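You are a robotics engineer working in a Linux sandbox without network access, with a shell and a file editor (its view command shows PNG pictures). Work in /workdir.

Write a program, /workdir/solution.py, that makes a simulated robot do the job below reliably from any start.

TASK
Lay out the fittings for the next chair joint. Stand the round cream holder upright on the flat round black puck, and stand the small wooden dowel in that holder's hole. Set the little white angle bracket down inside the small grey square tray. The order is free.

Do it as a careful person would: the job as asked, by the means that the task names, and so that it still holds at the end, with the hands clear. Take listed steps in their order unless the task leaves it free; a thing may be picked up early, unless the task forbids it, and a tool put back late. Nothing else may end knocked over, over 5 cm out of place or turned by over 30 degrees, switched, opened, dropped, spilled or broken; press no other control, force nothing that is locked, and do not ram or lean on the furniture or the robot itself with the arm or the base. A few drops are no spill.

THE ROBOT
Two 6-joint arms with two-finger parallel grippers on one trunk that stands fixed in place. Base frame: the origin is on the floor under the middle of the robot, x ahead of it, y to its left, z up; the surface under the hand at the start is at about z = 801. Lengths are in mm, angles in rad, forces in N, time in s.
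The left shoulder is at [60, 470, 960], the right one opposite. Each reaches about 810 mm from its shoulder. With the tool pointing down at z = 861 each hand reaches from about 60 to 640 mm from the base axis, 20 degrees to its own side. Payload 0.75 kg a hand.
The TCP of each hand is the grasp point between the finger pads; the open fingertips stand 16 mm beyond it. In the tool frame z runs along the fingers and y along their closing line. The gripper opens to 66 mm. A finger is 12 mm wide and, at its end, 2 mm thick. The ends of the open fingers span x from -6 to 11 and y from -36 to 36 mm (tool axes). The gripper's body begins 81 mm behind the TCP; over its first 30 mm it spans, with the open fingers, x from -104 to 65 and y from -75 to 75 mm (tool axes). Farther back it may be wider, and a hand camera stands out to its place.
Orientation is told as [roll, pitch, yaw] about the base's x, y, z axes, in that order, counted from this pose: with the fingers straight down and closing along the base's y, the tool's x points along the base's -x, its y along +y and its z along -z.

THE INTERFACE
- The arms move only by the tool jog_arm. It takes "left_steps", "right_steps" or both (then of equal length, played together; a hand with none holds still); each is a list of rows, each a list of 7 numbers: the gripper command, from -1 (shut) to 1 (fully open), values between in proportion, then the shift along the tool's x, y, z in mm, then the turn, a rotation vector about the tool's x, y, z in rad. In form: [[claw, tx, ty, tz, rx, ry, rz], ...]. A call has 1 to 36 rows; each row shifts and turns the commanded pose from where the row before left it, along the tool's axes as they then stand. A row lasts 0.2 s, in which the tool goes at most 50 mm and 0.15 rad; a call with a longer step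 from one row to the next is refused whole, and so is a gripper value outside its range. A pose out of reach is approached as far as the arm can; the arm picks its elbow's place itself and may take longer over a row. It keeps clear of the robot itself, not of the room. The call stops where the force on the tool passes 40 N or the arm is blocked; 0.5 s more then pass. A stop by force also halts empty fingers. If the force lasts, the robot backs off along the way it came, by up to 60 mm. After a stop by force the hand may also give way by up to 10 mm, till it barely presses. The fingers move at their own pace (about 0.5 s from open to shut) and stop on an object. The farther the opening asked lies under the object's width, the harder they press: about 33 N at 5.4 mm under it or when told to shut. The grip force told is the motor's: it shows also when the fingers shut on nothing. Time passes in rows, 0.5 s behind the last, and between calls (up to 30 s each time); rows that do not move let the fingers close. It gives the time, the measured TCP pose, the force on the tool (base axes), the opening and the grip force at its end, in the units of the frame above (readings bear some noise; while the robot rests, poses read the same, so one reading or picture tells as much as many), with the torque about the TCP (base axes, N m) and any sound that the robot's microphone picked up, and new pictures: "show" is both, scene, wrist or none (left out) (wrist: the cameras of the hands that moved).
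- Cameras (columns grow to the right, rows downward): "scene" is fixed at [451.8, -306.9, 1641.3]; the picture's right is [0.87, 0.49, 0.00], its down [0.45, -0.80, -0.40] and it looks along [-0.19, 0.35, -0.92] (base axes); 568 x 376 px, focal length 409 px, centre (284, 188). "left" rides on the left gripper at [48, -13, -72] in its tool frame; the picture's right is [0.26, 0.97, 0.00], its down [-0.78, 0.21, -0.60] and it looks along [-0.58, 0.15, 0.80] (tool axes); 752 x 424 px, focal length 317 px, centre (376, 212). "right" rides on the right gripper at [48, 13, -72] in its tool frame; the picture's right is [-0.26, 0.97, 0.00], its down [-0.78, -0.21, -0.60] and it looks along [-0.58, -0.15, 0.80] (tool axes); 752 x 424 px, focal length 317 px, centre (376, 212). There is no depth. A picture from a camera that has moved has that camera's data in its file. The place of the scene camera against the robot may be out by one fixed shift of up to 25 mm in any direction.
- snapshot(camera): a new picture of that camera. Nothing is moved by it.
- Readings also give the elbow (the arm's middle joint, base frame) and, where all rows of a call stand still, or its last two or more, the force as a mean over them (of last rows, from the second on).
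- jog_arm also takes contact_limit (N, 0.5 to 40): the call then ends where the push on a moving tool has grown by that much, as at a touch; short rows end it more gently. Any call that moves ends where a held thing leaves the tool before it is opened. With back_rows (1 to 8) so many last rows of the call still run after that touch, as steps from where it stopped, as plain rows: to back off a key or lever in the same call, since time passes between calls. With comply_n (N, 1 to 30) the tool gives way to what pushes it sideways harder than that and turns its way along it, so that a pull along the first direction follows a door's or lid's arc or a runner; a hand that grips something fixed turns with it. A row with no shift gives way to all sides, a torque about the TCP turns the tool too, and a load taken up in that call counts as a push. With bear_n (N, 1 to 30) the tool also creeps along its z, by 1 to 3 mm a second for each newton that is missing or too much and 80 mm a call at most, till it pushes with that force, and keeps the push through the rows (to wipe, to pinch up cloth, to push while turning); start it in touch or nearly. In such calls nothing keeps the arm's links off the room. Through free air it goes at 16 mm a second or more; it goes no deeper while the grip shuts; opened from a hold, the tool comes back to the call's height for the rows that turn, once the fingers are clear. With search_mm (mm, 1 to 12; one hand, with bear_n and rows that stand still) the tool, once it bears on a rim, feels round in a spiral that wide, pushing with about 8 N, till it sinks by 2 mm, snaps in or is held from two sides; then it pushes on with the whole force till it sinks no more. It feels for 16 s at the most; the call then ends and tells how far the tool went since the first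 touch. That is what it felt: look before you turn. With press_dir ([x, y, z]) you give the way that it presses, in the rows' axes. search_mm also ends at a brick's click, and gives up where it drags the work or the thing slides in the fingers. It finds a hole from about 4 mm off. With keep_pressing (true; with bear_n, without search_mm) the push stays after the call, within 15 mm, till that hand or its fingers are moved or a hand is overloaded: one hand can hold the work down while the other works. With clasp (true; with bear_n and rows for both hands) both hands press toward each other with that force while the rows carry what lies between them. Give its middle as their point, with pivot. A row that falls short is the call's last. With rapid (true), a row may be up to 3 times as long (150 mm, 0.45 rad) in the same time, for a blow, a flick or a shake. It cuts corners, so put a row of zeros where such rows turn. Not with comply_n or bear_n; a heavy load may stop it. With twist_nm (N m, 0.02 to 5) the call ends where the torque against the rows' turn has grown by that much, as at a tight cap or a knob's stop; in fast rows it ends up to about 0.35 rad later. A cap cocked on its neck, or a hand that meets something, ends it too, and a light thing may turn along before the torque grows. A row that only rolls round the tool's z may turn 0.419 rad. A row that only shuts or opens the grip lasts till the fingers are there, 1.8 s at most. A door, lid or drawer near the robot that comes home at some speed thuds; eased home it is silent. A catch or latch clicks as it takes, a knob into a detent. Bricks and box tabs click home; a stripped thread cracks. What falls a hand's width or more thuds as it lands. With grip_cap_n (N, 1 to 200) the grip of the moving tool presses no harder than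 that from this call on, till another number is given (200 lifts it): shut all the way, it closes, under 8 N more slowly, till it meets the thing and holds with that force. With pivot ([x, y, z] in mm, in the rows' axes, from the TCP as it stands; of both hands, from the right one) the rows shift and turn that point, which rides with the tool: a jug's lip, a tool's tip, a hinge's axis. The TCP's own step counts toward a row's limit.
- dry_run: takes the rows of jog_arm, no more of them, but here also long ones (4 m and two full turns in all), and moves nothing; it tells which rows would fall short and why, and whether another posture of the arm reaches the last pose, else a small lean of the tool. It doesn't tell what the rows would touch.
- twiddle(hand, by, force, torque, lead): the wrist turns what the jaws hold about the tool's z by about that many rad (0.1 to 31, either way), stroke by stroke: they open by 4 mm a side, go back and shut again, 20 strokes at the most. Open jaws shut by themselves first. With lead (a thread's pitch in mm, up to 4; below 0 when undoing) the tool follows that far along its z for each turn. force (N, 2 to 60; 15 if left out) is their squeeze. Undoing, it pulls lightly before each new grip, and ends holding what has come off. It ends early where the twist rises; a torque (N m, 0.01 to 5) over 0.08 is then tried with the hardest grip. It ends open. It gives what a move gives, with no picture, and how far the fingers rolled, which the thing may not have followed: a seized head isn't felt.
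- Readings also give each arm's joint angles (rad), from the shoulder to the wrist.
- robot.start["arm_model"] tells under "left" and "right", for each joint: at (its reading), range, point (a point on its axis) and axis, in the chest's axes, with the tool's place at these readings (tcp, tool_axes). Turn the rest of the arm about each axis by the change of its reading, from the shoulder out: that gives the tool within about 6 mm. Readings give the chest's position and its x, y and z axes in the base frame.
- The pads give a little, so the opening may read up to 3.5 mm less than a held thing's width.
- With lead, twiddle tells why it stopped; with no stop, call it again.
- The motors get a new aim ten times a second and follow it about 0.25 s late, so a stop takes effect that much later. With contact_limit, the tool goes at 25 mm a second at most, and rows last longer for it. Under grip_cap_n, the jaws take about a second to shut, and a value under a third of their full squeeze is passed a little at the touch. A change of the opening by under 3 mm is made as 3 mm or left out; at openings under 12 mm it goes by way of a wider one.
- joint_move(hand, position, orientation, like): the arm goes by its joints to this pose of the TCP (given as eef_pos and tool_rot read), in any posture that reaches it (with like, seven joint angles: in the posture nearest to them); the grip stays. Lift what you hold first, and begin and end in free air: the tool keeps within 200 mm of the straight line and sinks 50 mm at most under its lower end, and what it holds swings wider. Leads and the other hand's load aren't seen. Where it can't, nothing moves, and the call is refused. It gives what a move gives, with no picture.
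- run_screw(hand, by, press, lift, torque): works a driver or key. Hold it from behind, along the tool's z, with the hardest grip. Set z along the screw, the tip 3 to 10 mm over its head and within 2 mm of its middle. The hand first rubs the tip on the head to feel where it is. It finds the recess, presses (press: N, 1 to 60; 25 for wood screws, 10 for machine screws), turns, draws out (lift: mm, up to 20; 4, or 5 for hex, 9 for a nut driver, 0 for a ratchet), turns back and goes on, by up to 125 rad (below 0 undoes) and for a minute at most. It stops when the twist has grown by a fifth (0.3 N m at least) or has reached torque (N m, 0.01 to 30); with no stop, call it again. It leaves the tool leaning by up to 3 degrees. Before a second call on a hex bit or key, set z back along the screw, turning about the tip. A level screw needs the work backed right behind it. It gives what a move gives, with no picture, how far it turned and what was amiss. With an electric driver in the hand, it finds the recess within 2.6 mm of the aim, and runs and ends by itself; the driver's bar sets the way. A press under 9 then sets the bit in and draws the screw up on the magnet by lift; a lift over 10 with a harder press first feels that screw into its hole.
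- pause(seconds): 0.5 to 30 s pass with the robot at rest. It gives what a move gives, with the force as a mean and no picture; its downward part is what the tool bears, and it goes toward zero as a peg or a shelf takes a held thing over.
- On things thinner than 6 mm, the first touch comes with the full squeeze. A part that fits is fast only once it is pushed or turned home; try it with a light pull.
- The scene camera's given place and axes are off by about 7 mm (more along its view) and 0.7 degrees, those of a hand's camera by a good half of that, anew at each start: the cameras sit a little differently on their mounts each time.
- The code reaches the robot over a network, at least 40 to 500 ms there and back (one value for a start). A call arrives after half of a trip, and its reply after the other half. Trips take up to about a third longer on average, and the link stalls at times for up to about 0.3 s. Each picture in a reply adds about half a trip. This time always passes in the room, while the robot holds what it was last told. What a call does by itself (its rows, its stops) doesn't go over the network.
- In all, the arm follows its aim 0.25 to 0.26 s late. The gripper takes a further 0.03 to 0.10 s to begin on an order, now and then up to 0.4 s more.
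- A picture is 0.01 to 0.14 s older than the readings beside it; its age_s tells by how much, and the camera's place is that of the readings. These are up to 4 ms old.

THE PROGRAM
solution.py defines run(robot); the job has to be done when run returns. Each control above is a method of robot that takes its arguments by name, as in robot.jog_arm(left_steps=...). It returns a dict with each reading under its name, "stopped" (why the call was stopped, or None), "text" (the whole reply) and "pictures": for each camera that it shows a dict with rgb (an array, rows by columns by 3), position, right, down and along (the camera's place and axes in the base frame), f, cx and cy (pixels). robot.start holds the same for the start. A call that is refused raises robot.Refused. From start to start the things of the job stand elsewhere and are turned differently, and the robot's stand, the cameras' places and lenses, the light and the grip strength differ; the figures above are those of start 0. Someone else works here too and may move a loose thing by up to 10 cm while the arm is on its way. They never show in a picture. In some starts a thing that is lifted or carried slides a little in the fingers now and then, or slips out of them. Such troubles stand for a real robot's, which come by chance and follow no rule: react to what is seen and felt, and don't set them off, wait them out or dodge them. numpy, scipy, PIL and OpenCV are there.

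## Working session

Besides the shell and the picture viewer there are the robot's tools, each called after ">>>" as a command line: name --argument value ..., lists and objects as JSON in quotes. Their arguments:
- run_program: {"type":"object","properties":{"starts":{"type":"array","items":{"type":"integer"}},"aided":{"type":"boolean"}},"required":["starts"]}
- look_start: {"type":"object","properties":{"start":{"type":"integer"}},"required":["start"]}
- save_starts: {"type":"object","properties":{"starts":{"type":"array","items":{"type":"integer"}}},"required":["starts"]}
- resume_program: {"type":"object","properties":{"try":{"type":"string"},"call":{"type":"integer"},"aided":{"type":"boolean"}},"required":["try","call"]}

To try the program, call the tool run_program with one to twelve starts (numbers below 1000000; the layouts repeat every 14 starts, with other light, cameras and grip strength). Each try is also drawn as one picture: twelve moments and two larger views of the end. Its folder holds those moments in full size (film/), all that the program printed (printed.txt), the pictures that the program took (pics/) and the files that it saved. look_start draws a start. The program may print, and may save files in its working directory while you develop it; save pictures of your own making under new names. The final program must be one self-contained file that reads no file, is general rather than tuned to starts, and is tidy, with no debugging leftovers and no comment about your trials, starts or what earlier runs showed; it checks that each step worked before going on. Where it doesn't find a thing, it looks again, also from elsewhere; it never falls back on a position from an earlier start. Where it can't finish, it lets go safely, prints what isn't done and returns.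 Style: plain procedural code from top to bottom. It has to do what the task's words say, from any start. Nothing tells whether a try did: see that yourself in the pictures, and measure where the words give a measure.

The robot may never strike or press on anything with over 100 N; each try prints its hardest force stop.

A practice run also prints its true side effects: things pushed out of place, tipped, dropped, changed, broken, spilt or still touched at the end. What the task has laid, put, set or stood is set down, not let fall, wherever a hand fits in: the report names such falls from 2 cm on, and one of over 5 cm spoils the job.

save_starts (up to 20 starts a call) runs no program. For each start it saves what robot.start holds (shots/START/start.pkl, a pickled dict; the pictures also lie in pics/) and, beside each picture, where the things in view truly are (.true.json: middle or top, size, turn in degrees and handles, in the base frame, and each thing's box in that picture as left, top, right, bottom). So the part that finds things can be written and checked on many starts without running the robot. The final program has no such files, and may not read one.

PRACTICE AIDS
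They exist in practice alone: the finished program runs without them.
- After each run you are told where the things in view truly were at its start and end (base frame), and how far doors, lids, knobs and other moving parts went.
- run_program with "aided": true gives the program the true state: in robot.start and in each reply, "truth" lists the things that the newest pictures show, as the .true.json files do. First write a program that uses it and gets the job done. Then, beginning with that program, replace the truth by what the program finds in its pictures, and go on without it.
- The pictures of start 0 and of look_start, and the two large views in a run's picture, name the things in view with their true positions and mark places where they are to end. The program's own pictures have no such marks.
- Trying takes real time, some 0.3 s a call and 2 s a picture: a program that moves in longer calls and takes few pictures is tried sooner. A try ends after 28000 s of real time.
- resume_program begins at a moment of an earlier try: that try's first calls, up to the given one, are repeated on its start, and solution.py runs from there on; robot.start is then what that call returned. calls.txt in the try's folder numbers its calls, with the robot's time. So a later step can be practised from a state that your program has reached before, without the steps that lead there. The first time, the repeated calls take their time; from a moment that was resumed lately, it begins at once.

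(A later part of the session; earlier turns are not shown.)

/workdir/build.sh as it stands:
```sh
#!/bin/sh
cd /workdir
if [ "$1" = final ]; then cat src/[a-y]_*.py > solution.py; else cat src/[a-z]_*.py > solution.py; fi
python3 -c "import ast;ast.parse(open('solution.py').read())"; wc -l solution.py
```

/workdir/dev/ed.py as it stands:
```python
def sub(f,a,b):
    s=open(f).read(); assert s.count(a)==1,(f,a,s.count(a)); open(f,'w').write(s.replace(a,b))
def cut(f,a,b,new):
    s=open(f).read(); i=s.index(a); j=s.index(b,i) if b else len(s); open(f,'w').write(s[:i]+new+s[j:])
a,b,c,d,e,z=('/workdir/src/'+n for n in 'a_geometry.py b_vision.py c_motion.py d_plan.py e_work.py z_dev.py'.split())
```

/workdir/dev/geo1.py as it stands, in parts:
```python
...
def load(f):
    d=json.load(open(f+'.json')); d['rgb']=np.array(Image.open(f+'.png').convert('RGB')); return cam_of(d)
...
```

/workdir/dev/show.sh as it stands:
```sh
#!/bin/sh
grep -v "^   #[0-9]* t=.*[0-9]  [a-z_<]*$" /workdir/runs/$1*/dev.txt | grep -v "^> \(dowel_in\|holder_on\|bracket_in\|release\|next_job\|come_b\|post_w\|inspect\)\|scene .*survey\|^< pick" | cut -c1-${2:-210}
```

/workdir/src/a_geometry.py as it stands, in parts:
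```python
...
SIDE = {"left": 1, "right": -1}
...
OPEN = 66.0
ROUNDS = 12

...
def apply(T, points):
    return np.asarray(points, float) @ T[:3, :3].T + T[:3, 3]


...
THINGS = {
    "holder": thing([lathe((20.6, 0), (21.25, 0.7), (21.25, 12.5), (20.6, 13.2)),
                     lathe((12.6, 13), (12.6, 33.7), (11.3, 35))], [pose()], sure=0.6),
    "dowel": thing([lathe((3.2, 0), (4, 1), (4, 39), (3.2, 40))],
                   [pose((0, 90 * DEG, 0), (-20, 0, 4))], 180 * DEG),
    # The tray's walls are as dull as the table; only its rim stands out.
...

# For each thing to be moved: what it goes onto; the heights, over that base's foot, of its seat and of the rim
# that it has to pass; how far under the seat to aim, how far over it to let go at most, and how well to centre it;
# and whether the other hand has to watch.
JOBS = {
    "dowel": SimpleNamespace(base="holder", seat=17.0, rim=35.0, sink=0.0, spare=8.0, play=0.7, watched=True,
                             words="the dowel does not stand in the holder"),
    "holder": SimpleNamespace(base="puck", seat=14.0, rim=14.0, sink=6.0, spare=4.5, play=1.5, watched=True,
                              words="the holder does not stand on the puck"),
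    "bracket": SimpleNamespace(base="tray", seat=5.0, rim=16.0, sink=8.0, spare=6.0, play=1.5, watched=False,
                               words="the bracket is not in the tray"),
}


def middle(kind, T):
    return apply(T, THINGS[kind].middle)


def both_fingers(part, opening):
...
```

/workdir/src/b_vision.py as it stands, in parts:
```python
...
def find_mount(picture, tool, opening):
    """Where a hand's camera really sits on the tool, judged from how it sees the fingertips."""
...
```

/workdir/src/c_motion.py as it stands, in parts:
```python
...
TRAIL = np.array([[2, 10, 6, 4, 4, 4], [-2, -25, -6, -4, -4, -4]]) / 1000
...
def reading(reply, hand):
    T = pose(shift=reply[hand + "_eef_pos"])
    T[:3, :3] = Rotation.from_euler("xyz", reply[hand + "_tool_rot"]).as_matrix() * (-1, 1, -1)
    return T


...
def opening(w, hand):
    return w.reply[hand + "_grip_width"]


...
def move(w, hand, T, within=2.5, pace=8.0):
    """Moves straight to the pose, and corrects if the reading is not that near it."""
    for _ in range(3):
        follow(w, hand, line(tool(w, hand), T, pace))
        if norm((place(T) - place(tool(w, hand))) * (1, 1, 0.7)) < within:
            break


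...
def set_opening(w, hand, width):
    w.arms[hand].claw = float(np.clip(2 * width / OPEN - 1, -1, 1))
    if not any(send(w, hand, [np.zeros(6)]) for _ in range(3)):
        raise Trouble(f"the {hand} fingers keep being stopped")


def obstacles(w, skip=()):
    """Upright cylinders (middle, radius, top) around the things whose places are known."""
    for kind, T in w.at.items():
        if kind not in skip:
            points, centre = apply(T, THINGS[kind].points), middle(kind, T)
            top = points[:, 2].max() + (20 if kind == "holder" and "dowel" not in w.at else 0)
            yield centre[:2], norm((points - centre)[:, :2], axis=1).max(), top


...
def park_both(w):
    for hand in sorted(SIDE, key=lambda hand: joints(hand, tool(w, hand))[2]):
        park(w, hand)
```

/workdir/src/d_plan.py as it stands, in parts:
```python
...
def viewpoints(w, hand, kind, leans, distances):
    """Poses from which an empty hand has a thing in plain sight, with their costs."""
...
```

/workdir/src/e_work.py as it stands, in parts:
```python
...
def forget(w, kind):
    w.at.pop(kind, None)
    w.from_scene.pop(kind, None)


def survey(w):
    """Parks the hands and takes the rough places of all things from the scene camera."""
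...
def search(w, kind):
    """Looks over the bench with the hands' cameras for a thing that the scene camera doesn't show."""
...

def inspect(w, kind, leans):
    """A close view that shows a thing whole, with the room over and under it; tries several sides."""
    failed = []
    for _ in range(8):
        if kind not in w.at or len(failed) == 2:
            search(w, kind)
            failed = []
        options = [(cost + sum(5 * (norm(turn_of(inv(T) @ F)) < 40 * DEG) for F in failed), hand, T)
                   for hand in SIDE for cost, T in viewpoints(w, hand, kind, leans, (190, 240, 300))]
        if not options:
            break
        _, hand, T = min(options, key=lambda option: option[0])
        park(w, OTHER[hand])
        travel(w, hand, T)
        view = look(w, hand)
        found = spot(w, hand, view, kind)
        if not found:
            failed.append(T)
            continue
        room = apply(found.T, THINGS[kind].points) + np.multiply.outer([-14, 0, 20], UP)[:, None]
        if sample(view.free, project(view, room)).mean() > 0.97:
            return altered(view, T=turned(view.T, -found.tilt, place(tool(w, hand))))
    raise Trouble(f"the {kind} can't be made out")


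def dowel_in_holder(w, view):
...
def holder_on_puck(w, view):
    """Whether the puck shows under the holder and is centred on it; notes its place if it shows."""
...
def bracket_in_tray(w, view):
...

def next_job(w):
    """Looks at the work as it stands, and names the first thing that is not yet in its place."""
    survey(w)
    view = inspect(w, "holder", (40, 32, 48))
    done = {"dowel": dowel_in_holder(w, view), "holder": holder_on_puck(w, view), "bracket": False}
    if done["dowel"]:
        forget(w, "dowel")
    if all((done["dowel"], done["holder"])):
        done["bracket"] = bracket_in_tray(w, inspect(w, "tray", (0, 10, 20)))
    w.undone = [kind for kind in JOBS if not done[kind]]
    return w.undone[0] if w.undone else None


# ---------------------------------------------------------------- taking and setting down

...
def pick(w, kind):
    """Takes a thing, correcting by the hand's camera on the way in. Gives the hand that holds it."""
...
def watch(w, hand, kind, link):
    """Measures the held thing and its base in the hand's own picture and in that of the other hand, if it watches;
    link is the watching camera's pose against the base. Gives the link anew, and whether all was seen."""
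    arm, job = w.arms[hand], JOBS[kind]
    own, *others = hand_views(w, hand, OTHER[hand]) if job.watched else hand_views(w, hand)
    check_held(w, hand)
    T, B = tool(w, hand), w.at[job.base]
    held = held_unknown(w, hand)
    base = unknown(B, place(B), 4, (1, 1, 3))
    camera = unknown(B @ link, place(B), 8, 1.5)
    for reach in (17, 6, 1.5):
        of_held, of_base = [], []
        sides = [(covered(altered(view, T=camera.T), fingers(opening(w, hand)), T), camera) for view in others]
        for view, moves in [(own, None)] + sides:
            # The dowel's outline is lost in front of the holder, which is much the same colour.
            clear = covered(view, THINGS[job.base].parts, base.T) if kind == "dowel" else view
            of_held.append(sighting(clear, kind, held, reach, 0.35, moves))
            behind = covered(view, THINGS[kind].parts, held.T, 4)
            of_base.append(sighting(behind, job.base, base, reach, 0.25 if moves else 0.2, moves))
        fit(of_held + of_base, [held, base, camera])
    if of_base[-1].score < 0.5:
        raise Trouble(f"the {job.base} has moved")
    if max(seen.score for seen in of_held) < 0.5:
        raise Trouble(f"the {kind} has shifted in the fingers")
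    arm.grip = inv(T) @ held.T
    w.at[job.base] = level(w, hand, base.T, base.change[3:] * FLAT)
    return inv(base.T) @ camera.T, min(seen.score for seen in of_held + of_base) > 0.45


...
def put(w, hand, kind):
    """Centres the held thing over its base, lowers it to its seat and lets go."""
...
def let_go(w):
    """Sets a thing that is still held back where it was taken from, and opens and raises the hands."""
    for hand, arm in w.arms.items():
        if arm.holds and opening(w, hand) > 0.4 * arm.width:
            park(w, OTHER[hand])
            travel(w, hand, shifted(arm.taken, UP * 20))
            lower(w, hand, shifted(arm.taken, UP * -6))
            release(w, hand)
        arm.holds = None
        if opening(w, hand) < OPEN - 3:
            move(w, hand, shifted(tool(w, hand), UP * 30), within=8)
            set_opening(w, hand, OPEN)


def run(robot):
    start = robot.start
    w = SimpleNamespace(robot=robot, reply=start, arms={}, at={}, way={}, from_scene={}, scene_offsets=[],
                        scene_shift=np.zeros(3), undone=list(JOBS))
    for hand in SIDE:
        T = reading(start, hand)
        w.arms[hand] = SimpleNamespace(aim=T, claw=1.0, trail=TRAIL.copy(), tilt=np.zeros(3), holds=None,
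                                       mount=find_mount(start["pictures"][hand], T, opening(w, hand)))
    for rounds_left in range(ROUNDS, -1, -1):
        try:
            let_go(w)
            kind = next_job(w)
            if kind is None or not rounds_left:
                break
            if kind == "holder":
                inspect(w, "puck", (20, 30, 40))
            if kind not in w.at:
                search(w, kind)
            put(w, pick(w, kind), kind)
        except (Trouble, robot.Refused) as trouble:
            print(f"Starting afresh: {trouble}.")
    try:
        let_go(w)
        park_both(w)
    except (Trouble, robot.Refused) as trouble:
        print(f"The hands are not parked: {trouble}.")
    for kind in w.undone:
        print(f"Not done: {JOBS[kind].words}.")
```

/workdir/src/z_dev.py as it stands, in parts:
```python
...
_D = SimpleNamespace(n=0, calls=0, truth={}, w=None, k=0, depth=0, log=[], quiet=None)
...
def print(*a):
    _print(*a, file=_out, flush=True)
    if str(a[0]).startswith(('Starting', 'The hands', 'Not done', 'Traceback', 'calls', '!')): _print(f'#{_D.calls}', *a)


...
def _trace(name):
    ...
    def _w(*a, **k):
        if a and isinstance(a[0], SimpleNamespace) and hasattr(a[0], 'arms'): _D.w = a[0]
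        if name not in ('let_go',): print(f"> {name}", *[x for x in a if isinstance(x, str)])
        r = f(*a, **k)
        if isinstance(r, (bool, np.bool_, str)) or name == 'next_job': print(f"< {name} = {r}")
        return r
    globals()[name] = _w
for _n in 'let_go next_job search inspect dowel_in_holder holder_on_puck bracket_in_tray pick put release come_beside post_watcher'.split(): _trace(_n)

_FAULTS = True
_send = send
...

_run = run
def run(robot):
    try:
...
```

```bash
cd /workdir; dev/show.sh 018_start32 190 | sed -n '/DROP holder/,$p' | head -150
```

```text
! DROP holder [598.7 153.2 847.2] base [596.6   8.8 795.2]
Starting afresh: injected slip.
  find #180 left holder 0.1s 0.88 way 0 [592.6 161.7 815.6] tilt [-0.4 -0.3 -0. ] true [595. 150. 819.] err [-2.4 11.7 -3.4] spot<inspect<next_job
< dowel_in_holder = False
< holder_on_puck = False
< next_job = dowel
> pick dowel
  find #184 left holder 0.1s 0.63 way 0 [598.6 153.2 806.9] tilt [-0.3  2.   0. ] true [595. 150. 819.] err [  3.6   3.2 -12.1] without_others<approach<pick
  find #184 left dowel 0.3s 0.99 way 0 [543.4 195.8 802.3] tilt [ 0.4  0.4 -0. ] true [545. 193. 805.] err [-1.6  2.8 -2.7] spot<approach<pick
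  fit #188 dowel 1.00 | [0.9 2.2 1.7][ 0.  -0.   0.2] refine<pick
       dowel [545.1 197.3 804.4] true [545. 193. 805.] err [ 0.1  4.3 -0.6]
  fit #191 dowel 1.00 | [1.3 1.5 0.4][0.  0.  0.1] refine<pick
       dowel [546.4 198.9 804.8] true [545. 193. 805.] err [ 1.4  5.9 -0.2]
   #209 lower [530.2 210.9 809.3] 4.5/20.5 3.1/20.3 1.1/20.2 1.2/19.8 2.7/20.4 1.3/17.1 1.1/16.7 1.9/14.2 2.5/10.8 1.5/10.8 0.7/9.5 1.0/8.0 1.2/7.6 3.7/7.5 3.6/7.3 3.4/7.4 1.2/7.6 0.5/7.6 F 
> put left dowel
  fit #217 dowel 0.92 | [ 1.2 -0.1 -0.4][-0.2 -3.5 -0. ] come_beside<put
       dowel [503.6  65.6 875.3] true [498.  53. 878.] err [ 5.6 12.6 -2.7]
  find #217 left holder 0.1s 0.88 way 0 [588.  162.7 815.2] tilt [-1.6  0.6 -0. ] true [595. 150. 819.] err [-7.  12.7 -3.8] spot<come_beside<put
  find #221 right holder 0.1s 0.85 way 0 [596.3 140.6 815.1] tilt [-2.1  1.9 -0. ] true [595. 150. 819.] err [ 1.3 -9.4 -3.9] post_watcher<put
  find #223 right holder 0.1s 0.83 way 0 [596.4 138.  815.3] tilt [-1.9 -0.1 -0. ] true [595. 150. 819.] err [  1.4 -12.   -3.7] post_watcher<put
  fit #225 dowel 0.99 #225 dowel 0.98 #225 holder 0.97 #225 holder 0.88 | [-1.5 -0.3  1.3][-0.3  3.5 -0. ] [ 7.7 -1.8 -0.1][0.3 0.2 0.1] [ 6.7 -5.8  1.5][-0.7 -0.4  0. ] watch<put
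       dowel [585.9 163.1 873.9] true [584. 151. 874.] err [ 1.9 12.1 -0.1]
       holder [596.7 163.  819. ] true [595. 150. 819.] err [ 1.7 13.  -0. ]
  fit #227 dowel 0.99 #227 dowel 0.95 #227 holder 0.91 #227 holder 0.86 | [-0.5 -0.1  0.2][-0.   0.2 -0. ] [0.1 0.1 0.1][ 0.2 -0.2 -0.1] [-0.3 -1.1  1.4][ 0.2 -0.3 -0. ] watch<put
       dowel [597.3 163.4 867.3] true [595. 151. 867.] err [ 2.3 12.4  0.3]
       holder [597.  162.6 819.1] true [595. 150. 819.] err [ 2.  12.6  0.1]
   #266 lower [587.2 162.8 857.8] 1.5/28.5 1.7/28.3 1.2/28.5 0.5/28.8 0.3/27.9 1.1/27.5 0.9/26.7 0.9/26.6 0.7/26.4 1.2/26.8 0.8/26.2 0.6/25.9 0.9/25.3 1.9/22.3 1.9/21.8 0.5/21.4 1.4/19.9 1.5
  fit #268 dowel 1.00 #268 dowel 0.97 #268 holder 0.95 #268 holder 0.86 | [-0.8  0.   0.7][ 0.7 -4.4  0. ] [-0.5 -0.4  0.6][0.1 0.2 0.3] [-0.8 -0.3  7.9][ 0.2  0.  -0.1] watch<put
       dowel [597.1 161.9 867.3] true [596. 150. 867.] err [ 1.1 11.9  0.3]
       holder [596.4 161.9 819.7] true [597. 150. 819.] err [-0.6 11.9  0.7]
  fit #270 dowel 1.00 #270 dowel 0.96 #270 holder 0.90 #270 holder 0.85 | [ 0.1 -0.  -0.2][ 0.4 -1.2  0. ] [ 0.4 -0.7 -0.6][-0.5 -0.3 -0.3] [-0.5 -5.4  1.6][-0.8 -0.3  0. ] watch<put
       dowel [595.5 160.7 865.3] true [595. 149. 865.] err [ 0.5 11.7  0.3]
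       holder [596.9 161.2 819.2] true [597. 150. 819.] err [-0.1 11.2  0.2]
   #291 lower [588.4 162.3 858. ] 1.5/26.9 1.4/26.6 1.8/26.3 1.0/25.0 0.9/24.8 0.5/23.2 0.5/23.6 0.8/23.4 0.6/23.1 0.5/21.8 1.3/18.2 1.2/18.2 0.5/18.0 0.7/17.9 0.8/17.9 2.0/18.1 2.1/17.8 1.8
  fit #293 dowel 1.00 #293 dowel 0.96 #293 holder 0.97 #293 holder 0.85 | [ 0.4 -0.1  0. ][-0.5 -4.2 -0. ] [ 0.9  0.1 -0.2][-0.5  0.1 -0.3] [ 0.9 -0.8  3.3][ 0.9 -0.7 -0.1] watch<put
       dowel [598.5 162.3 865.9] true [598. 150. 866.] err [ 0.5 12.3 -0.1]
       holder [597.5 162.  818.9] true [597. 150. 819.] err [ 0.5 12.  -0.1]
  fit #295 dowel 1.00 #295 dowel 0.98 #295 holder 0.97 #295 holder 0.87 | [-0.2  0.   0.1][-0.  -0.2  0. ] [-0.  -0.6 -0.3][ 0.2 -0.1  0.3] [ 0.8  1.9 -1.5][-0.7 -0.7  0. ] watch<put
       dowel [597.6 162.4 866.3] true [597. 151. 867.] err [ 0.6 11.4 -0.7]
       holder [597.5 161.9 818.6] true [597. 150. 819.] err [ 0.5 11.9 -0.4]
   #331 lower [589.8 162.2 857.9] 0.6/26.8 1.3/25.9 1.3/25.4 1.2/24.9 1.0/23.6 1.5/24.3 1.7/24.4 1.7/24.8 0.6/23.3 0.7/21.4 0.6/20.6 0.8/19.3 1.0/19.2 0.8/18.0 0.9/18.1 0.8/18.0 0.3/17.8 0.2
  find #345 left holder 0.1s 0.82 way 0 [592.9 162.4 815.8] tilt [-0.5 -0.2 -0. ] true [596. 151. 819.] err [-3.1 11.4 -3.2] spot<inspect<next_job
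< dowel_in_holder = True
< holder_on_puck = False
< next_job = holder
  find #350 left puck 0.3s 0.98 way 0 [594.    6.1 799.9] tilt [-1.3  1.7 -0. ] true [586.   1. 808.] err [ 8.   5.1 -8.1] spot<inspect
> pick holder
  find #354 left holder 0.1s 0.83 way 0 [593.9 164.6 815.5] tilt [-0.7 -0.3  0. ] true [596. 151. 819.] err [-2.1 13.6 -3.5] spot<approach<pick
  fit #357 holder 0.75 | [ 3.2 -1.   0.1][-0.1 -0.1 -3.1] refine<pick
       holder [596.8 164.4 815.5] true [596. 151. 819.] err [ 0.8 13.4 -3.5]
  fit #360 holder 0.76 | [ 0.2 -2.7  1.2][-0.3 -0.1  2.8] refine<pick
       holder [596.9 161.7 816.6] true [596. 151. 819.] err [ 0.9 10.7 -2.4]
   #367 lower [591.9 160.5 834.1] 5.6/7.7 3.2/8.6 1.3/8.3 1.0/6.5 1.0/5.1 1.2/2.3 1.3/0.7 F [-14.0, 12.3, 3.4] pick
> put left holder
  fit #375 holder 0.91 | [ -0.3   0.  -13.6][-7.2 -6.1 -0. ] come_beside<put
       holder [600.6 150.5 837.9] true [600. 144. 835.] err [0.6 6.5 2.9]
  find #375 left puck 0.2s 0.99 way 0 [593.5  -1.3 815.1] tilt [-2.1  1.9  0. ] true [586.   1. 808.] err [ 7.5 -2.3  7.1] spot<come_beside<put
  find #378 right puck 0.2s 0.95 way 0 [588.5   2.7 807.6] tilt [0.2 0.  0. ] true [586.   1. 808.] err [ 2.5  1.7 -0.4] post_watcher<put
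  fit #382 holder 0.90 #382 holder 0.90 #382 puck 0.91 #382 puck 0.99 | [ 1.1 -1.2 -2.2][ 1.8  1.1 -0.1] [-6.3  5.3 -0.7][-0.6 -0.1 -1.4] [-7.3  4.2  0.7][-1.1 -0.3  0.4] watch<put
       holder [591.2   3.8 841.5] true [589.  -2. 841.] err [2.2 5.8 0.5]
       puck [589.    6.1 808.5] true [586.   1. 808.] err [3.  5.1 0.5]
  fit #386 holder 0.89 #386 holder 0.90 #386 puck 0.95 #386 puck 0.99 | [ 0.1 -0.1  0. ][ 0.2  0.2 -0. ] [0.6 0.5 0.6][-0.5 -0.3 -0.6] [-0.6 -0.4  1.9][-0.2 -0.1  0.1] watch<put
       holder [589.2   8.8 839.2] true [587.   2. 838.] err [2.2 6.8 1.2]
       puck [589.5   7.3 809.1] true [586.   1. 808.] err [3.5 6.3 1.1]
   #392 lower [587.5  10.5 861. ] 0.5/11.6 0.9/7.6 1.0/6.4 0.9/6.2 1.1/6.2 1.0/5.9 F [18.6, -16.5, 8.0] put
  find #407 left holder 0.1s 0.88 way 0 [586.8  11.7 830.6] tilt [-1.2  0.1  0. ] true [587.  -1. 833.] err [-0.2 12.7 -2.4] spot<inspect<next_job
< dowel_in_holder = True
< holder_on_puck = True
  find #414 right tray 0.5s 0.91 way 0 [442.7 -18.1 812.2] tilt [-0.1  0.1 -0. ] true [439. -18. 809.] err [ 3.7 -0.1  3.2] spot<inspect<next_job
  find #414 right bracket 1.0s NONE bracket_in_tray<next_job
< bracket_in_tray = False
< next_job = bracket
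> pick bracket
  find #417 right holder 0.0s NONE without_others<approach<pick
  find #417 right tray 0.0s NONE without_others<approach<pick
  find #417 right bracket 1.3s 0.98 way 0 [ 506.3 -200.8  811.4] tilt [ 0.7 -0.3  0. ] true [ 504. -198.  812.] err [ 2.3 -2.8 -0.6] spot<approach<pick
  fit #420 bracket 0.01 | [0. 0. 0.][0. 0. 0.] refine<pick
       bracket [ 505.8 -201.9  812.1] true [ 473. -255.  812.] err [32.8 53.1  0.1]
Starting afresh: the bracket has moved.
  find #429 left holder 0.1s 0.86 way 0 [587.2  11.8 830. ] tilt [-1.7  0.2 -0. ] true [587.  -1. 833.] err [ 0.2 12.8 -3. ] spot<inspect<next_job
< dowel_in_holder = True
< holder_on_puck = True
  find #437 right tray 0.5s 0.91 way 0 [442.5 -17.6 812. ] tilt [-0.   0.1 -0. ] true [439. -18. 809.] err [3.5 0.4 3. ] spot<inspect<next_job
  find #437 right bracket 1.0s NONE bracket_in_tray<next_job
< bracket_in_tray = False
< next_job = bracket
> pick bracket
  find #440 right holder 0.0s NONE without_others<approach<pick
  find #440 right tray 0.0s NONE without_others<approach<pick
  find #440 right bracket 1.2s 0.97 way 0 [ 473.7 -255.5  813.4] tilt [ 1.5 -1.6 -0. ] true [ 473. -255.  812.] err [ 0.7 -0.5  1.4] spot<approach<pick
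  fit #443 bracket 0.97 | [ 0.8  0.6 -1.6][-0.4  0.2  0.5] refine<pick
       bracket [ 472.2 -257.2  814. ] true [ 473. -255.  812.] err [-0.8 -2.2  2. ]
  fit #446 bracket 0.97 | [ 0.6  0.7 -1.3][-0.3  0.1 -0.3] refine<pick
       bracket [ 472.9 -256.1  812.4] true [ 473. -255.  812.] err [-0.1 -1.1  0.4]
   #455 lower [ 482.5 -256.2  831.4] 2.2/11.4 2.3/10.1 0.8/9.8 1.4/8.8 1.4/8.3 1.7/7.4 0.3/4.4 0.2/3.3 0.8/0.5 F [-5.6, -4.3, 3.7] pick
> put right bracket
! DROP bracket [ 467.1 -224.1  852.2] base [442.7 -17.6 797.1]
Starting afresh: injected slip.
  find #472 left holder 0.1s 0.86 way 0 [587.7  11.4 830.2] tilt [-1.   0.5  0. ] true [587.  -1. 833.] err [ 0.7 12.4 -2.8] spot<inspect<next_job
< dowel_in_holder = True
< holder_on_puck = True
  find #480 right tray 0.5s 0.90 way 0 [442.6 -18.2 813.1] tilt [-0.2  0.2 -0. ] true [439. -18. 809.] err [ 3.6 -0.2  4.1] spot<inspect<next_job
  find #480 right bracket 0.8s NONE bracket_in_tray<next_job
< bracket_in_tray = False
< next_job = bracket
> pick bracket
  find #483 right holder 0.0s NONE without_others<approach<pick
  find #483 right tray 0.0s NONE without_others<approach<pick
  find #483 right bracket 1.0s 0.93 way 1 [ 460.6 -208.   810.9] tilt [-2.1 -2.1 -0. ] true [ 459. -206.  811.] err [ 1.6 -2.  -0.1] spot<approach<pick
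  fit #486 bracket 0.97 | [ 0.9 -0.7  1.3][ 0.  -0.4  0.2] refine<pick
       bracket [ 458.2 -205.4  809. ] true [ 459. -206.  811.] err [-0.8  0.6 -2. ]
  fit #489 bracket 0.97 | [ 1.1 -0.4  1.3][0.  0.1 0. ] refine<pick
       bracket [ 458.9 -205.9  810.2] true [ 459. -206.  811.] err [-0.1  0.1 -0.8]
   #495 lower [ 466.5 -199.6  828.3] 4.4/10.2 1.9/9.3 0.9/8.4 1.1/5.4 1.7/3.0 1.4/-0.6 F [-14.2, -10.5, 3.3] pick
> put right bracket
  fit #503 bracket 0.44 | [1.1 0.3 3. ][-0.1 -0.2  0. ] come_beside<put
       bracket [ 447.6 -103.1  857. ] true [ 446. -104.  859.] err [ 1.6  0.9 -2. ]
  find #503 right tray 0.5s 0.91 way 0 [442.7 -14.9 813.9] tilt [ 0.1 -0.3 -0. ] true [439. -18. 809.] err [3.7 3.1 4.9] spot<come_beside<put
  fit #505 bracket 0.47 #505 tray 0.83 | [-0.2 -0.1  0.3][-0.1  0.1 -0.1] [-2.2 -2.8  0.3][-0.3  0.2 -0.2] [0. 0. 0.][0. 0. 0.] watch<put
       bracket [442.  -15.1 843.1] true [441. -16. 845.] err [ 1.   0.9 -1.9]
       tray [440.3 -17.7 814. ] true [439. -18. 809.] err [1.3 0.3 5. ]
Starting afresh: the bracket has shifted in the fingers.
   #521 lower [ 465.1 -199.5  821.4] 0.6/26.0 0.8/23.3 0.5/21.2 1.0/18.9 2.0/18.1 0.6/15.3 0.6/14.3 0.7/12.0 0.6/9.8 1.5/9.2 1.1/6.4 1.1/6.3 1.2/6.2 F [4.8, 6.3, 11.4] let_go
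  find #532 left holder 0.1s 0.88 way 0 [587.2  11.3 829.9] tilt [-0.9  0.2  0. ] true [587.  -1. 833.] err [ 0.2 12.3 -3.1] spot<inspect<next_job
< dowel_in_holder = True
< holder_on_puck = True
  find #540 right tray 0.4s 0.94 way 0 [442.6 -17.9 812.8] tilt [-0.1  0.2 -0. ] true [439. -18. 809.] err [3.6 0.1 3.8] spot<inspect<next_job
  find #540 right bracket 0.9s NONE bracket_in_tray<next_job
< bracket_in_tray = False
< next_job = bracket
> pick bracket
  find #543 right holder 0.0s NONE without_others<approach<pick
  find #543 right tray 0.0s NONE without_others<approach<pick
  find #543 right bracket 0.9s 0.92 way 1 [ 459.5 -209.3  807.8] tilt [-2.5 -2.1 -0. ] true [ 456. -204.  811.] err [ 3.5 -5.3 -3.2] spot<approach<pick
  fit #546 bracket 0.97 | [0.2 1.  3.8][ 0.3 -0.5  0.5] refine<pick
       bracket [ 456.2 -204.1  807.9] true [ 456. -204.  811.] err [ 0.2 -0.1 -3.1]
  fit #549 bracket 0.96 | [ 0.6 -0.1  1.6][0.3 0.3 0.1] refine<pick
       bracket [ 456.4 -204.6  809.6] true [ 456. -204.  811.] err [ 0.4 -0.6 -1.4]
   #558 lower [ 464.1 -198.4  827.7] 4.9/9.1 3.4/8.6 0.3/7.4 1.2/6.8 1.2/5.7 0.9/4.1 0.5/2.9 0.5/1.3 0.9/-0.9 F [0.5, 0.8, 5.1] pick
> put right bracket
  fit #566 bracket 0.46 | [1.  0.3 3.1][-0.2  0.2 -0.1] come_beside<put
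       bracket [ 448.  -102.   858.6] true [ 447. -103.  860.] err [ 1.   1.  -1.4]
  find #566 right tray 0.4s 0.92 way 0 [443.3 -14.2 812.6] tilt [ 0.2 -0.5 -0. ] true [439. -18. 809.] err [4.3 3.8 3.6] spot<come_beside<put
  fit #568 bracket 0.63 #568 tray 0.89 | [-0.4 -0.1 -1.7][-0.7  1.8  0. ] [-2.5 -3.6  1.6][-0.4  0.3 -0.4] [0. 0. 0.][0. 0. 0.] watch<put
       bracket [441.8 -15.6 836.9] true [441. -16. 839.] err [ 0.8  0.4 -2.1]
       tray [440.3 -17.9 813.8] true [439. -18. 809.] err [1.3 0.1 4.8]
   #581 lower [433.2 -10.5 822.5] 2.5/28.7 0.9/22.9 0.5/19.6 1.0/15.3 0.4/14.7 0.5/14.5 1.6/13.3 1.4/11.3 0.4/9.8 0.3/9.6 0.4/9.5 0.6/9.6 0.7/9.5 F [-3.0, -4.6, 4.8] put
  find #592 left holder 0.1s 0.87 way 0 [587.   11.2 830. ] tilt [-1.   0.3  0. ] true [587.  -1. 833.] err [ 0.  12.2 -3. ] spot<inspect<next_job
< dowel_in_holder = True
< holder_on_puck = True
```

```bash
cd /workdir/dev; python3 - <<'E'
from ed import *
cut(a,'# For each thing to be moved:','def middle(','''# For each thing to be moved: what it goes onto; the heights, over that base's foot, of its seat and of the rim
# that it has to pass; how far under the seat to aim, how far over it to let go at most, and how well to centre it;
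# the score from which it counts as seen in the fingers; and whether the other hand has to watch.
JOBS = {
    "dowel": SimpleNamespace(base="holder", seat=17.0, rim=35.0, sink=0.0, spare=8.0, play=0.7, sure=0.5,
                             watched=True, words="the dowel does not stand in the holder"),
    "holder": SimpleNamespace(base="puck", seat=14.0, rim=14.0, sink=6.0, spare=4.5, play=1.5, sure=0.5,
                              watched=True, words="the holder does not stand on the puck"),
    "bracket": SimpleNamespace(base="tray", seat=5.0, rim=16.0, sink=8.0, spare=6.0, play=1.5, sure=0.3,
                               watched=False, words="the bracket is not in the tray"),
}

# The leans of the tool (degrees, best first) from which a hand's camera shows each base well.
LEANS = {"holder": (40, 32, 48), "puck": (20, 30, 40), "tray": (0, 10, 20)}


''')
sub(a,'ROUNDS = 12','ROUNDS = 18')
sub(e,'def inspect(w, kind, leans):','def inspect(w, kind):')
sub(e,'viewpoints(w, hand, kind, leans, (190, 240, 300))','viewpoints(w, hand, kind, LEANS[kind], (190, 240, 300))')
cut(e,'def next_job(w):','# ---------------------------------------------------------------- taking','''def review(w):
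    """Looks at the work as it stands, and lists the things that are not yet in their places."""
    survey(w)
    view = inspect(w, "holder")
    done = {"dowel": dowel_in_holder(w, view), "holder": holder_on_puck(w, view)}
    if done["dowel"]:
        forget(w, "dowel")
    done["bracket"] = w.tries["bracket"] and bracket_in_tray(w, inspect(w, "tray"))
    return [kind for kind in JOBS if not done[kind]]


''')
sub(e,'''    if max(seen.score for seen in of_held) < 0.5:''','''    if max(seen.score for seen in of_held) < job.sure:''')
sub(e,'min(seen.score for seen in of_held + of_base) > 0.45','min(seen.score for seen in of_held + of_base) > job.sure - 0.05')
sub(e,'''        if opening(w, hand) < OPEN - 3:
            move(''','''        if opening(w, hand) < OPEN - 3:
            set_opening(w, hand, opening(w, hand) + 8)
            move(''')
cut(e,'def run(robot):',None,'''def do_job(w, kind):
    w.tries[kind] += 1
    if kind != "dowel":
        inspect(w, JOBS[kind].base)
    if kind not in w.at:
        search(w, kind)
    put(w, pick(w, kind), kind)


def run(robot):
    start = robot.start
    w = SimpleNamespace(robot=robot, reply=start, arms={}, at={}, way={}, from_scene={}, scene_offsets=[],
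                        scene_shift=np.zeros(3), tries=dict.fromkeys(JOBS, 0))
    for hand in SIDE:
        T = reading(start, hand)
        w.arms[hand] = SimpleNamespace(aim=T, claw=1.0, trail=TRAIL.copy(), tilt=np.zeros(3), holds=None,
                                       mount=find_mount(start["pictures"][hand], T, opening(w, hand)))
    undone = list(JOBS)
    for rounds_left in range(ROUNDS, -1, -1):
        try:
            let_go(w)
            undone = review(w)
            if not undone or not rounds_left:
                break
            # A job that keeps failing waits for the others, which may clear its way.
            do_job(w, min(undone, key=lambda kind: w.tries[kind] // 3))
        except (Trouble, robot.Refused) as trouble:
            print(f"Starting afresh: {trouble}.")
    try:
        let_go(w)
        park_both(w)
    except (Trouble, robot.Refused) as trouble:
        print(f"The hands are not parked: {trouble}.")
    for kind in undone:
        print(f"Not done: {JOBS[kind].words}.")
''')
sub(c,'''    """Upright cylinders (middle, radius, top) around the things whose places are known."""
    for kind, T in w.at.items():
        if kind not in skip:
            points, centre = apply(T, THINGS[kind].points), middle(kind, T)
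            top = points[:, 2].max() + (20 if kind == "holder" and "dowel" not in w.at else 0)
            yield centre[:2], norm((points - centre)[:, :2], axis=1).max(), top
''','''    """Upright cylinders (middle, radius, top) around the things whose places are known."""
    for kind, T in w.at.items():
        if kind not in skip:
            points, centre = apply(T, THINGS[kind].points), middle(kind, T)
            top = points[:, 2].max() + (20 if kind == "holder" and "dowel" not in w.at else 0)
            yield centre[:2], norm((points - centre)[:, :2], axis=1).max(), top
''')
s=open(z).read().replace("let_go next_job search","let_go review search").replace("name == 'next_job'","name == 'review'"); open(z,'w').write(s)
sub(z,'_run = run\n','''_ORDER = True
_review = review
def review(w):
    if _ORDER and not any(w.tries.values()): w.tries['dowel'] = 3; w.tries['holder'] = 0
    r = _review(w)
    if _ORDER and 'holder' not in r and w.tries['dowel'] == 3 and not hasattr(_D, 'sw'): w.tries['dowel'] = 0; _D.sw = 1
    return r


_run = run
''')
sub(z,'_FAULTS = True','_FAULTS = False')
E
sed -i 's/next_job/review/' show.sh; cd ..; ./build.sh; python3 - <<'E'
import json
N={'locating puck'}
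for s in range(14):
    t=[x for x in json.load(open(f'/workdir/shots/{s}/pics/000_scene.true.json'))['things'] if x['name']=='locating puck']
    print(s,[ (x.get('middle') or x.get('centre')) for x in t])
E
```

```text
1381 solution.py
0 [[520.0, -93.0, 808.0]]
1 [[584.0, 7.0, 808.0]]
2 [[528.0, -36.0, 808.0]]
3 [[623.0, -37.0, 808.0]]
4 [[586.0, 1.0, 808.0]]
5 [[613.0, 81.0, 808.0]]
6 [[514.0, -29.0, 808.0]]
7 [[519.0, 22.0, 808.0]]
8 [[588.0, -57.0, 808.0]]
9 [[555.0, 0.0, 808.0]]
10 [[632.0, 30.0, 808.0]]
11 [[531.0, -70.0, 808.0]]
12 [[621.0, -35.0, 808.0]]
13 [[538.0, 83.0, 808.0]]
```

>>> run_program --starts '[38,40,45,47,42,39]' --aided true

```text
start 38: the program ran to its end; ended at 592 s after 261 calls; force stops 0; side effects: none; picture: runs/019_start38/film.png
truly, at the start (base frame, mm): dowel holder 1 middle [301.0, 13.0, 819.0], turned 85.0 degrees; locating puck middle [632.0, 30.0, 808.0], turned -34.0 degrees; wooden dowel middle [380.0, 100.0, 805.0], turned -90.0 degrees; hole of dowel holder 1 top [301.0, 13.0, 815.0], turned 85.0 degrees; seat bracket middle [306.0, -198.0, 812.0], turned 72.0 degrees; bracket nest top [389.0, -259.0, 806.0], turned 84.0 degrees; bracket tray middle [389.0, -259.0, 809.0], turned 84.0 degrees
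truly, at the end (base frame, mm): dowel holder 1 middle [635.0, 26.0, 833.0], turned 152.0 degrees; locating puck middle [632.0, 30.0, 808.0], turned -34.0 degrees; wooden dowel middle [634.0, 26.0, 849.0], turned 46.0 degrees; hole of dowel holder 1 top [635.0, 26.0, 829.0], turned 152.0 degrees; seat bracket middle [392.0, -260.0, 817.0], turned 84.0 degrees; bracket nest top [389.0, -259.0, 806.0], turned 84.0 degrees; bracket tray middle [389.0, -259.0, 809.0], turned 84.0 degrees
#21 Starting afresh: the holder has moved.
#261 calls 261 cpu 48

start 40: the program ran to its end; ended at 724 s after 363 calls; force stops 0; side effects: none; picture: runs/019_start40/film.png
truly, at the start (base frame, mm): dowel holder 1 middle [330.0, 94.0, 819.0], turned -9.0 degrees; locating puck middle [621.0, -35.0, 808.0], turned -6.0 degrees; wooden dowel middle [430.0, 200.0, 805.0], turned -90.0 degrees; hole of dowel holder 1 top [330.0, 94.0, 815.0], turned -9.0 degrees; seat bracket middle [357.0, -174.0, 812.0], turned -90.0 degrees; bracket nest top [399.0, -48.0, 806.0], turned -5.0 degrees; bracket tray middle [399.0, -48.0, 809.0], turned -5.0 degrees
truly, at the end (base frame, mm): dowel holder 1 middle [622.0, -32.0, 833.0], turned -74.0 degrees; locating puck middle [620.0, -34.0, 808.0], turned -6.0 degrees; wooden dowel middle [622.0, -32.0, 849.0], turned 3.0 degrees; hole of dowel holder 1 top [622.0, -32.0, 829.0], turned -74.0 degrees; seat bracket middle [401.0, -46.0, 817.0], turned -5.0 degrees; bracket nest top [399.0, -47.0, 806.0], turned -5.0 degrees
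#258 Starting afresh: the holder is not in the fingers.
#363 calls 363 cpu 96

start 45: the program ran to its end; ended at 446 s after 254 calls; force stops 0; side effects: none; picture: runs/019_start45/film.png
truly, at the start (base frame, mm): dowel holder 1 middle [309.0, 88.0, 819.0], turned 79.0 degrees; locating puck middle [623.0, -37.0, 808.0], turned -105.0 degrees; wooden dowel middle [380.0, 150.0, 805.0], turned -90.0 degrees; hole of dowel holder 1 top [309.0, 88.0, 815.0], turned 79.0 degrees; seat bracket middle [224.0, -194.0, 812.0], turned -95.0 degrees; bracket nest top [407.0, -49.0, 806.0], turned -68.0 degrees; bracket tray middle [407.0, -49.0, 809.0], turned -68.0 degrees; taped riser block middle [552.0, 562.0, 881.0], turned -90.0 degrees
truly, at the end (base frame, mm): dowel holder 1 middle [622.0, -38.0, 833.0], turned 1.0 degrees; locating puck middle [623.0, -38.0, 808.0], turned -106.0 degrees; wooden dowel middle [623.0, -38.0, 849.0], turned 38.0 degrees; hole of dowel holder 1 top [622.0, -38.0, 829.0], turned 1.0 degrees; seat bracket middle [407.0, -47.0, 817.0], turned -67.0 degrees; bracket nest top [407.0, -48.0, 806.0], turned -68.0 degrees
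#254 calls 254 cpu 38

start 47: the program ran to its end; ended at 486 s after 236 calls; force stops 0; side effects: none; picture: runs/019_start47/film.png
truly, at the start (base frame, mm): dowel holder 1 middle [364.0, 55.0, 819.0], turned 27.0 degrees; locating puck middle [613.0, 81.0, 808.0], turned -166.0 degrees; wooden dowel middle [380.0, 150.0, 805.0], turned -90.0 degrees; hole of dowel holder 1 top [364.0, 55.0, 815.0], turned 27.0 degrees; seat bracket middle [339.0, -168.0, 812.0], turned -24.0 degrees; bracket nest top [400.0, -55.0, 806.0], turned -23.0 degrees; bracket tray middle [400.0, -55.0, 809.0], turned -23.0 degrees; long spacer block middle [520.0, -536.0, 825.0], turned -90.0 degrees; taped riser block middle [552.0, 562.0, 881.0], turned -90.0 degrees
truly, at the end (base frame, mm): dowel holder 1 middle [615.0, 80.0, 833.0], turned 6.0 degrees; locating puck middle [613.0, 81.0, 808.0], turned -167.0 degrees; wooden dowel middle [615.0, 80.0, 849.0], turned 45.0 degrees; hole of dowel holder 1 top [615.0, 80.0, 829.0], turned 6.0 degrees; seat bracket middle [402.0, -56.0, 817.0], turned -22.0 degrees; bracket nest top [400.0, -56.0, 806.0], turned -23.0 degrees
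#236 calls 236 cpu 34

start 42: the program ran to its end; ended at 642 s after 297 calls; force stops 0; side effects: none; picture: runs/019_start42/film.png
truly, at the start (base frame, mm): dowel holder 1 middle [322.0, 64.0, 819.0], turned -50.0 degrees; locating puck middle [520.0, -93.0, 808.0], turned -9.0 degrees; wooden dowel middle [380.0, 150.0, 805.0], turned -90.0 degrees; hole of dowel holder 1 top [322.0, 64.0, 815.0], turned -50.0 degrees; seat bracket middle [362.0, -256.0, 812.0], turned -108.0 degrees; bracket nest top [441.0, -238.0, 806.0], turned -15.0 degrees; bracket tray middle [441.0, -238.0, 809.0], turned -15.0 degrees
truly, at the end (base frame, mm): dowel holder 1 middle [523.0, -93.0, 833.0], turned -110.0 degrees; locating puck middle [521.0, -92.0, 808.0], turned -9.0 degrees; wooden dowel middle [523.0, -93.0, 849.0], turned 0.0 degrees; hole of dowel holder 1 top [523.0, -93.0, 829.0], turned -110.0 degrees; seat bracket middle [442.0, -240.0, 817.0], turned -104.0 degrees; bracket nest top [441.0, -238.0, 806.0], turned -15.0 degrees
#45 ! est position: [-0.2, 0.0, 960.1] chest axes: [[1.0, 0.0, 0.0], [0.0, 1.0, 0.0], [0.0, 0.0, 1.0]] stopped in row 7 (right hand): the held thing left the tool; the commanded pose is now the measured one
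#45 Starting afresh: stopped in row 7 (right hand): the held thing left the tool; the commanded pose is now the measured one.
#297 calls 297 cpu 56

start 39: the program ran to its end; ended at 464 s after 278 calls; force stops 0; side effects: none; picture: runs/019_start39/film.png
truly, at the start (base frame, mm): dowel holder 1 middle [279.0, 2.0, 819.0], turned 77.0 degrees; locating puck middle [531.0, -70.0, 808.0], turned -124.0 degrees; wooden dowel middle [380.0, 100.0, 805.0], turned -90.0 degrees; hole of dowel holder 1 top [279.0, 2.0, 815.0], turned 77.0 degrees; seat bracket middle [324.0, -216.0, 812.0], turned -2.0 degrees; bracket nest top [414.0, -89.0, 806.0], turned -86.0 degrees; bracket tray middle [414.0, -89.0, 809.0], turned -86.0 degrees
truly, at the end (base frame, mm): dowel holder 1 middle [533.0, -67.0, 833.0], turned 44.0 degrees; locating puck middle [531.0, -70.0, 808.0], turned -124.0 degrees; wooden dowel middle [532.0, -66.0, 849.0], turned 5.0 degrees; hole of dowel holder 1 top [533.0, -67.0, 829.0], turned 44.0 degrees; seat bracket middle [415.0, -91.0, 817.0], turned 95.0 degrees; bracket nest top [414.0, -91.0, 806.0], turned -85.0 degrees
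#195 Starting afresh: the bracket has moved.
#278 calls 278 cpu 42
```

```bash
cd /workdir; dev/show.sh 019_start40 200 | sed -n '/pick dowel/,/pick bracket/p' | head -90
```

```text
> pick dowel
  find #95 left holder 0.0s NONE without_others<approach<pick
  find #95 left dowel 0.3s 1.00 way 0 [428.2 192.6 802. ] tilt [-0.  -0.3  0. ] true [430. 200. 805.] err [-1.8 -7.4 -3. ] spot<approach<pick
  fit #98 dowel 1.00 | [-1.1 -0.1  4.9][ 0.   0.1 -0.1] refine<pick<do_job
       dowel [426.5 192.6 806.7] true [430. 200. 805.] err [-3.5 -7.4  1.7]
  fit #101 dowel 1.00 | [-1.4 -1.   0.1][ 0.  -0.2 -0.1] refine<pick<do_job
       dowel [425.1 191.6 806.8] true [430. 200. 805.] err [-4.9 -8.4  1.8]
   #111 lower [405.  193.7 811.3] 1.7/19.6 1.9/18.8 0.3/17.3 0.3/14.0 0.5/11.8 0.7/9.9 1.3/7.7 0.9/6.4 0.9/6.3 1.0/6.1 F [-1.9, -4.7, 14.6] pick<do_job
> put left dowel
  fit #119 dowel 0.98 | [-0.2  0.6  0.1][-0.9 -0.5  0. ] come_beside<put<do_job
       dowel [481.2   7.7 896.3] true [485.   7. 902.] err [-3.8  0.7 -5.7]
  find #119 left holder 0.1s 0.92 way 0 [612.7 -27.8 839.1] tilt [ 3.  -4.7 -0. ] true [621. -33. 833.] err [-8.3  5.2  6.1] spot<come_beside<put
  find #122 right holder 0.2s 0.86 way 0 [612.1 -34.6 838.9] tilt [-0.7 -4.2 -0. ] true [621. -33. 833.] err [-8.9 -1.6  5.9] post_watcher<put<do_job
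  fit #126 dowel 0.99 #126 dowel 0.95 #126 holder 0.91 #126 holder 0.89 | [-1.1  1.5  0.9][-0.   0.2 -0. ] [10.  -2.1  2.9][-0.1  0.1 -0.3] [10.4 -1.1  9.8][-0.1 -0.1  0.3] watch<put<do_job
       dowel [604.3 -30.6 880.2] true [609. -29. 880.] err [-4.7 -1.6  0.2]
       holder [616.1 -34.2 833.5] true [621. -33. 833.] err [-4.9 -1.2  0.5]
  fit #128 dowel 0.99 #128 dowel 0.94 #128 holder 0.98 #128 holder 0.89 | [-0.8  1.   0.3][0.4 0.4 0. ] [-0.3  0.8  0.9][ 0.1  0.  -0.7] [0.  0.6 2.7][0.1 0.1 0.1] watch<put<do_job
       dowel [614.6 -33.8 880.9] true [620. -33. 880.] err [-5.4 -0.8  0.9]
       holder [616.  -33.4 834.4] true [621. -33. 833.] err [-5.  -0.4  1.4]
   #147 lower [613.  -27.7 872.9] 1.8/22.4 1.0/22.3 1.0/23.3 1.1/23.0 1.5/23.0 1.3/17.1 1.5/16.7 0.6/14.3 1.3/13.6 1.2/12.8 1.4/13.2 1.4/13.6 1.6/18.4 2.4/16.8 2.2/16.4 1.7/16.4 0.6/16.5 0.3/16.4 0.1/
  fit #150 dowel 0.99 #150 dowel 0.95 #150 holder 0.99 #150 holder 0.90 | [-0.2  0.2  0.2][-0.2 -0.1  0. ] [-1.   2.4  0.3][-0.  -0.  -0.4] [2.3 2.1 4.4][ 0.  -0.3  0. ] watch<put<do_job
       dowel [616.4 -33.1 883. ] true [622. -33. 882.] err [-5.6 -0.1  1. ]
       holder [615.  -31.1 834.7] true [620. -31. 833.] err [-5.  -0.1  1.7]
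   #168 lower [612.2 -25.6 873. ] 2.6/26.2 2.5/25.8 0.7/15.5 1.7/11.4 1.8/11.1 1.5/11.8 0.4/13.8 1.3/14.9 1.1/14.6 1.3/9.7 1.7/8.9 2.2/16.8 1.9/17.1 2.2/16.5 1.2/16.4 0.4/16.6 0.6/16.5 0.8/16.5 F [4.0
  fit #172 dowel 0.99 #172 dowel 0.94 #172 holder 0.99 #172 holder 0.88 | [-0.3  0.4  0.2][0.1 0.  0. ] [-0.4  1.7 -0. ][-0.  -0.1 -1.4] [0.8 1.3 1.6][ 0.1 -0.3  0.3] watch<put<do_job
       dowel [615.1 -29.8 882.9] true [621. -30. 882.] err [-5.9  0.2  0.9]
       holder [614.6 -29.4 834.7] true [620. -30. 833.] err [-5.4  0.6  1.7]
   #212 lower [611.9 -24.3 872.8] 2.3/27.6 2.4/27.3 1.9/27.2 0.8/27.1 1.1/22.9 0.7/23.0 1.5/21.6 0.8/23.8 1.3/25.3 1.3/25.5 1.0/25.5 0.8/23.9 0.6/23.1 0.8/22.8 0.7/22.3 0.9/22.0 0.8/21.8 0.8/21.6 1.3/
  find #225 right holder 0.1s 0.86 way 0 [608.4 -18.8 842.6] tilt [-1.4 -3.4  0. ] true [620. -31. 833.] err [-11.6  12.2   9.6] spot<inspect<review
< dowel_in_holder = True
< holder_on_puck = False
< review = ['holder', 'bracket']
  find #230 right puck 0.3s NONE spot<inspect<do_job
  find #230 right puck 0.6s NONE spot<inspect<do_job
  find #236 left puck 0.3s 0.76 way 0 [621.3 -48.4 803.5] tilt [ 3.  10.3 -0. ] true [620. -34. 808.] err [  1.3 -14.4  -4.5] spot<inspect<do_job
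> pick holder
  find #242 right holder 0.1s 0.71 way 0 [612.1 -12.3 835.7] tilt [-2.  -1.7  0. ] true [620. -31. 833.] err [-7.9 18.7  2.7] spot<approach<pick
  fit #245 holder 0.71 | [ 0.4 -3.7  1.4][-0.3 -0.3 -2.6] refine<pick<do_job
       holder [611.4 -14.8 834.8] true [620. -31. 833.] err [-8.6 16.2  1.8]
  fit #248 holder 0.66 | [-0.  -3.6  1.9][-0.4 -0.8 -0. ] refine<pick<do_job
       holder [611.3 -18.3 836.4] true [620. -31. 833.] err [-8.7 12.7  3.4]
   #255 lower [603.4 -19.1 851.7] 6.3/5.3 3.6/5.3 0.9/4.5 0.7/2.8 1.3/1.7 2.3/0.9 1.0/-3.9 F [7.4, 9.5, 0.8] pick<do_job
Starting afresh: the holder is not in the fingers.
   #277 lower [605.1 -21.1 841.8] 1.4/26.3 1.0/25.0 1.2/19.9 0.8/19.3 1.3/18.2 1.5/15.2 0.4/10.1 0.4/8.5 1.1/7.3 1.7/6.9 1.8/6.6 1.3/6.1 1.1/5.4 F [14.7, 19.1, 3.7] let_go
  find #290 right holder 0.2s 0.81 way 0 [613.7 -20.8 840.3] tilt [-1.2 -3.7 -0. ] true [622. -32. 833.] err [-8.3 11.2  7.3] spot<inspect<review
< dowel_in_holder = True
< holder_on_puck = True
< review = ['bracket']
  find #295 right tray 0.7s 0.89 way 0 [401.1 -41.5 817.9] tilt [-0.2 -0.3 -0. ] true [399. -48. 809.] err [2.1 6.5 8.9] spot<inspect<do_job
> pick bracket
```

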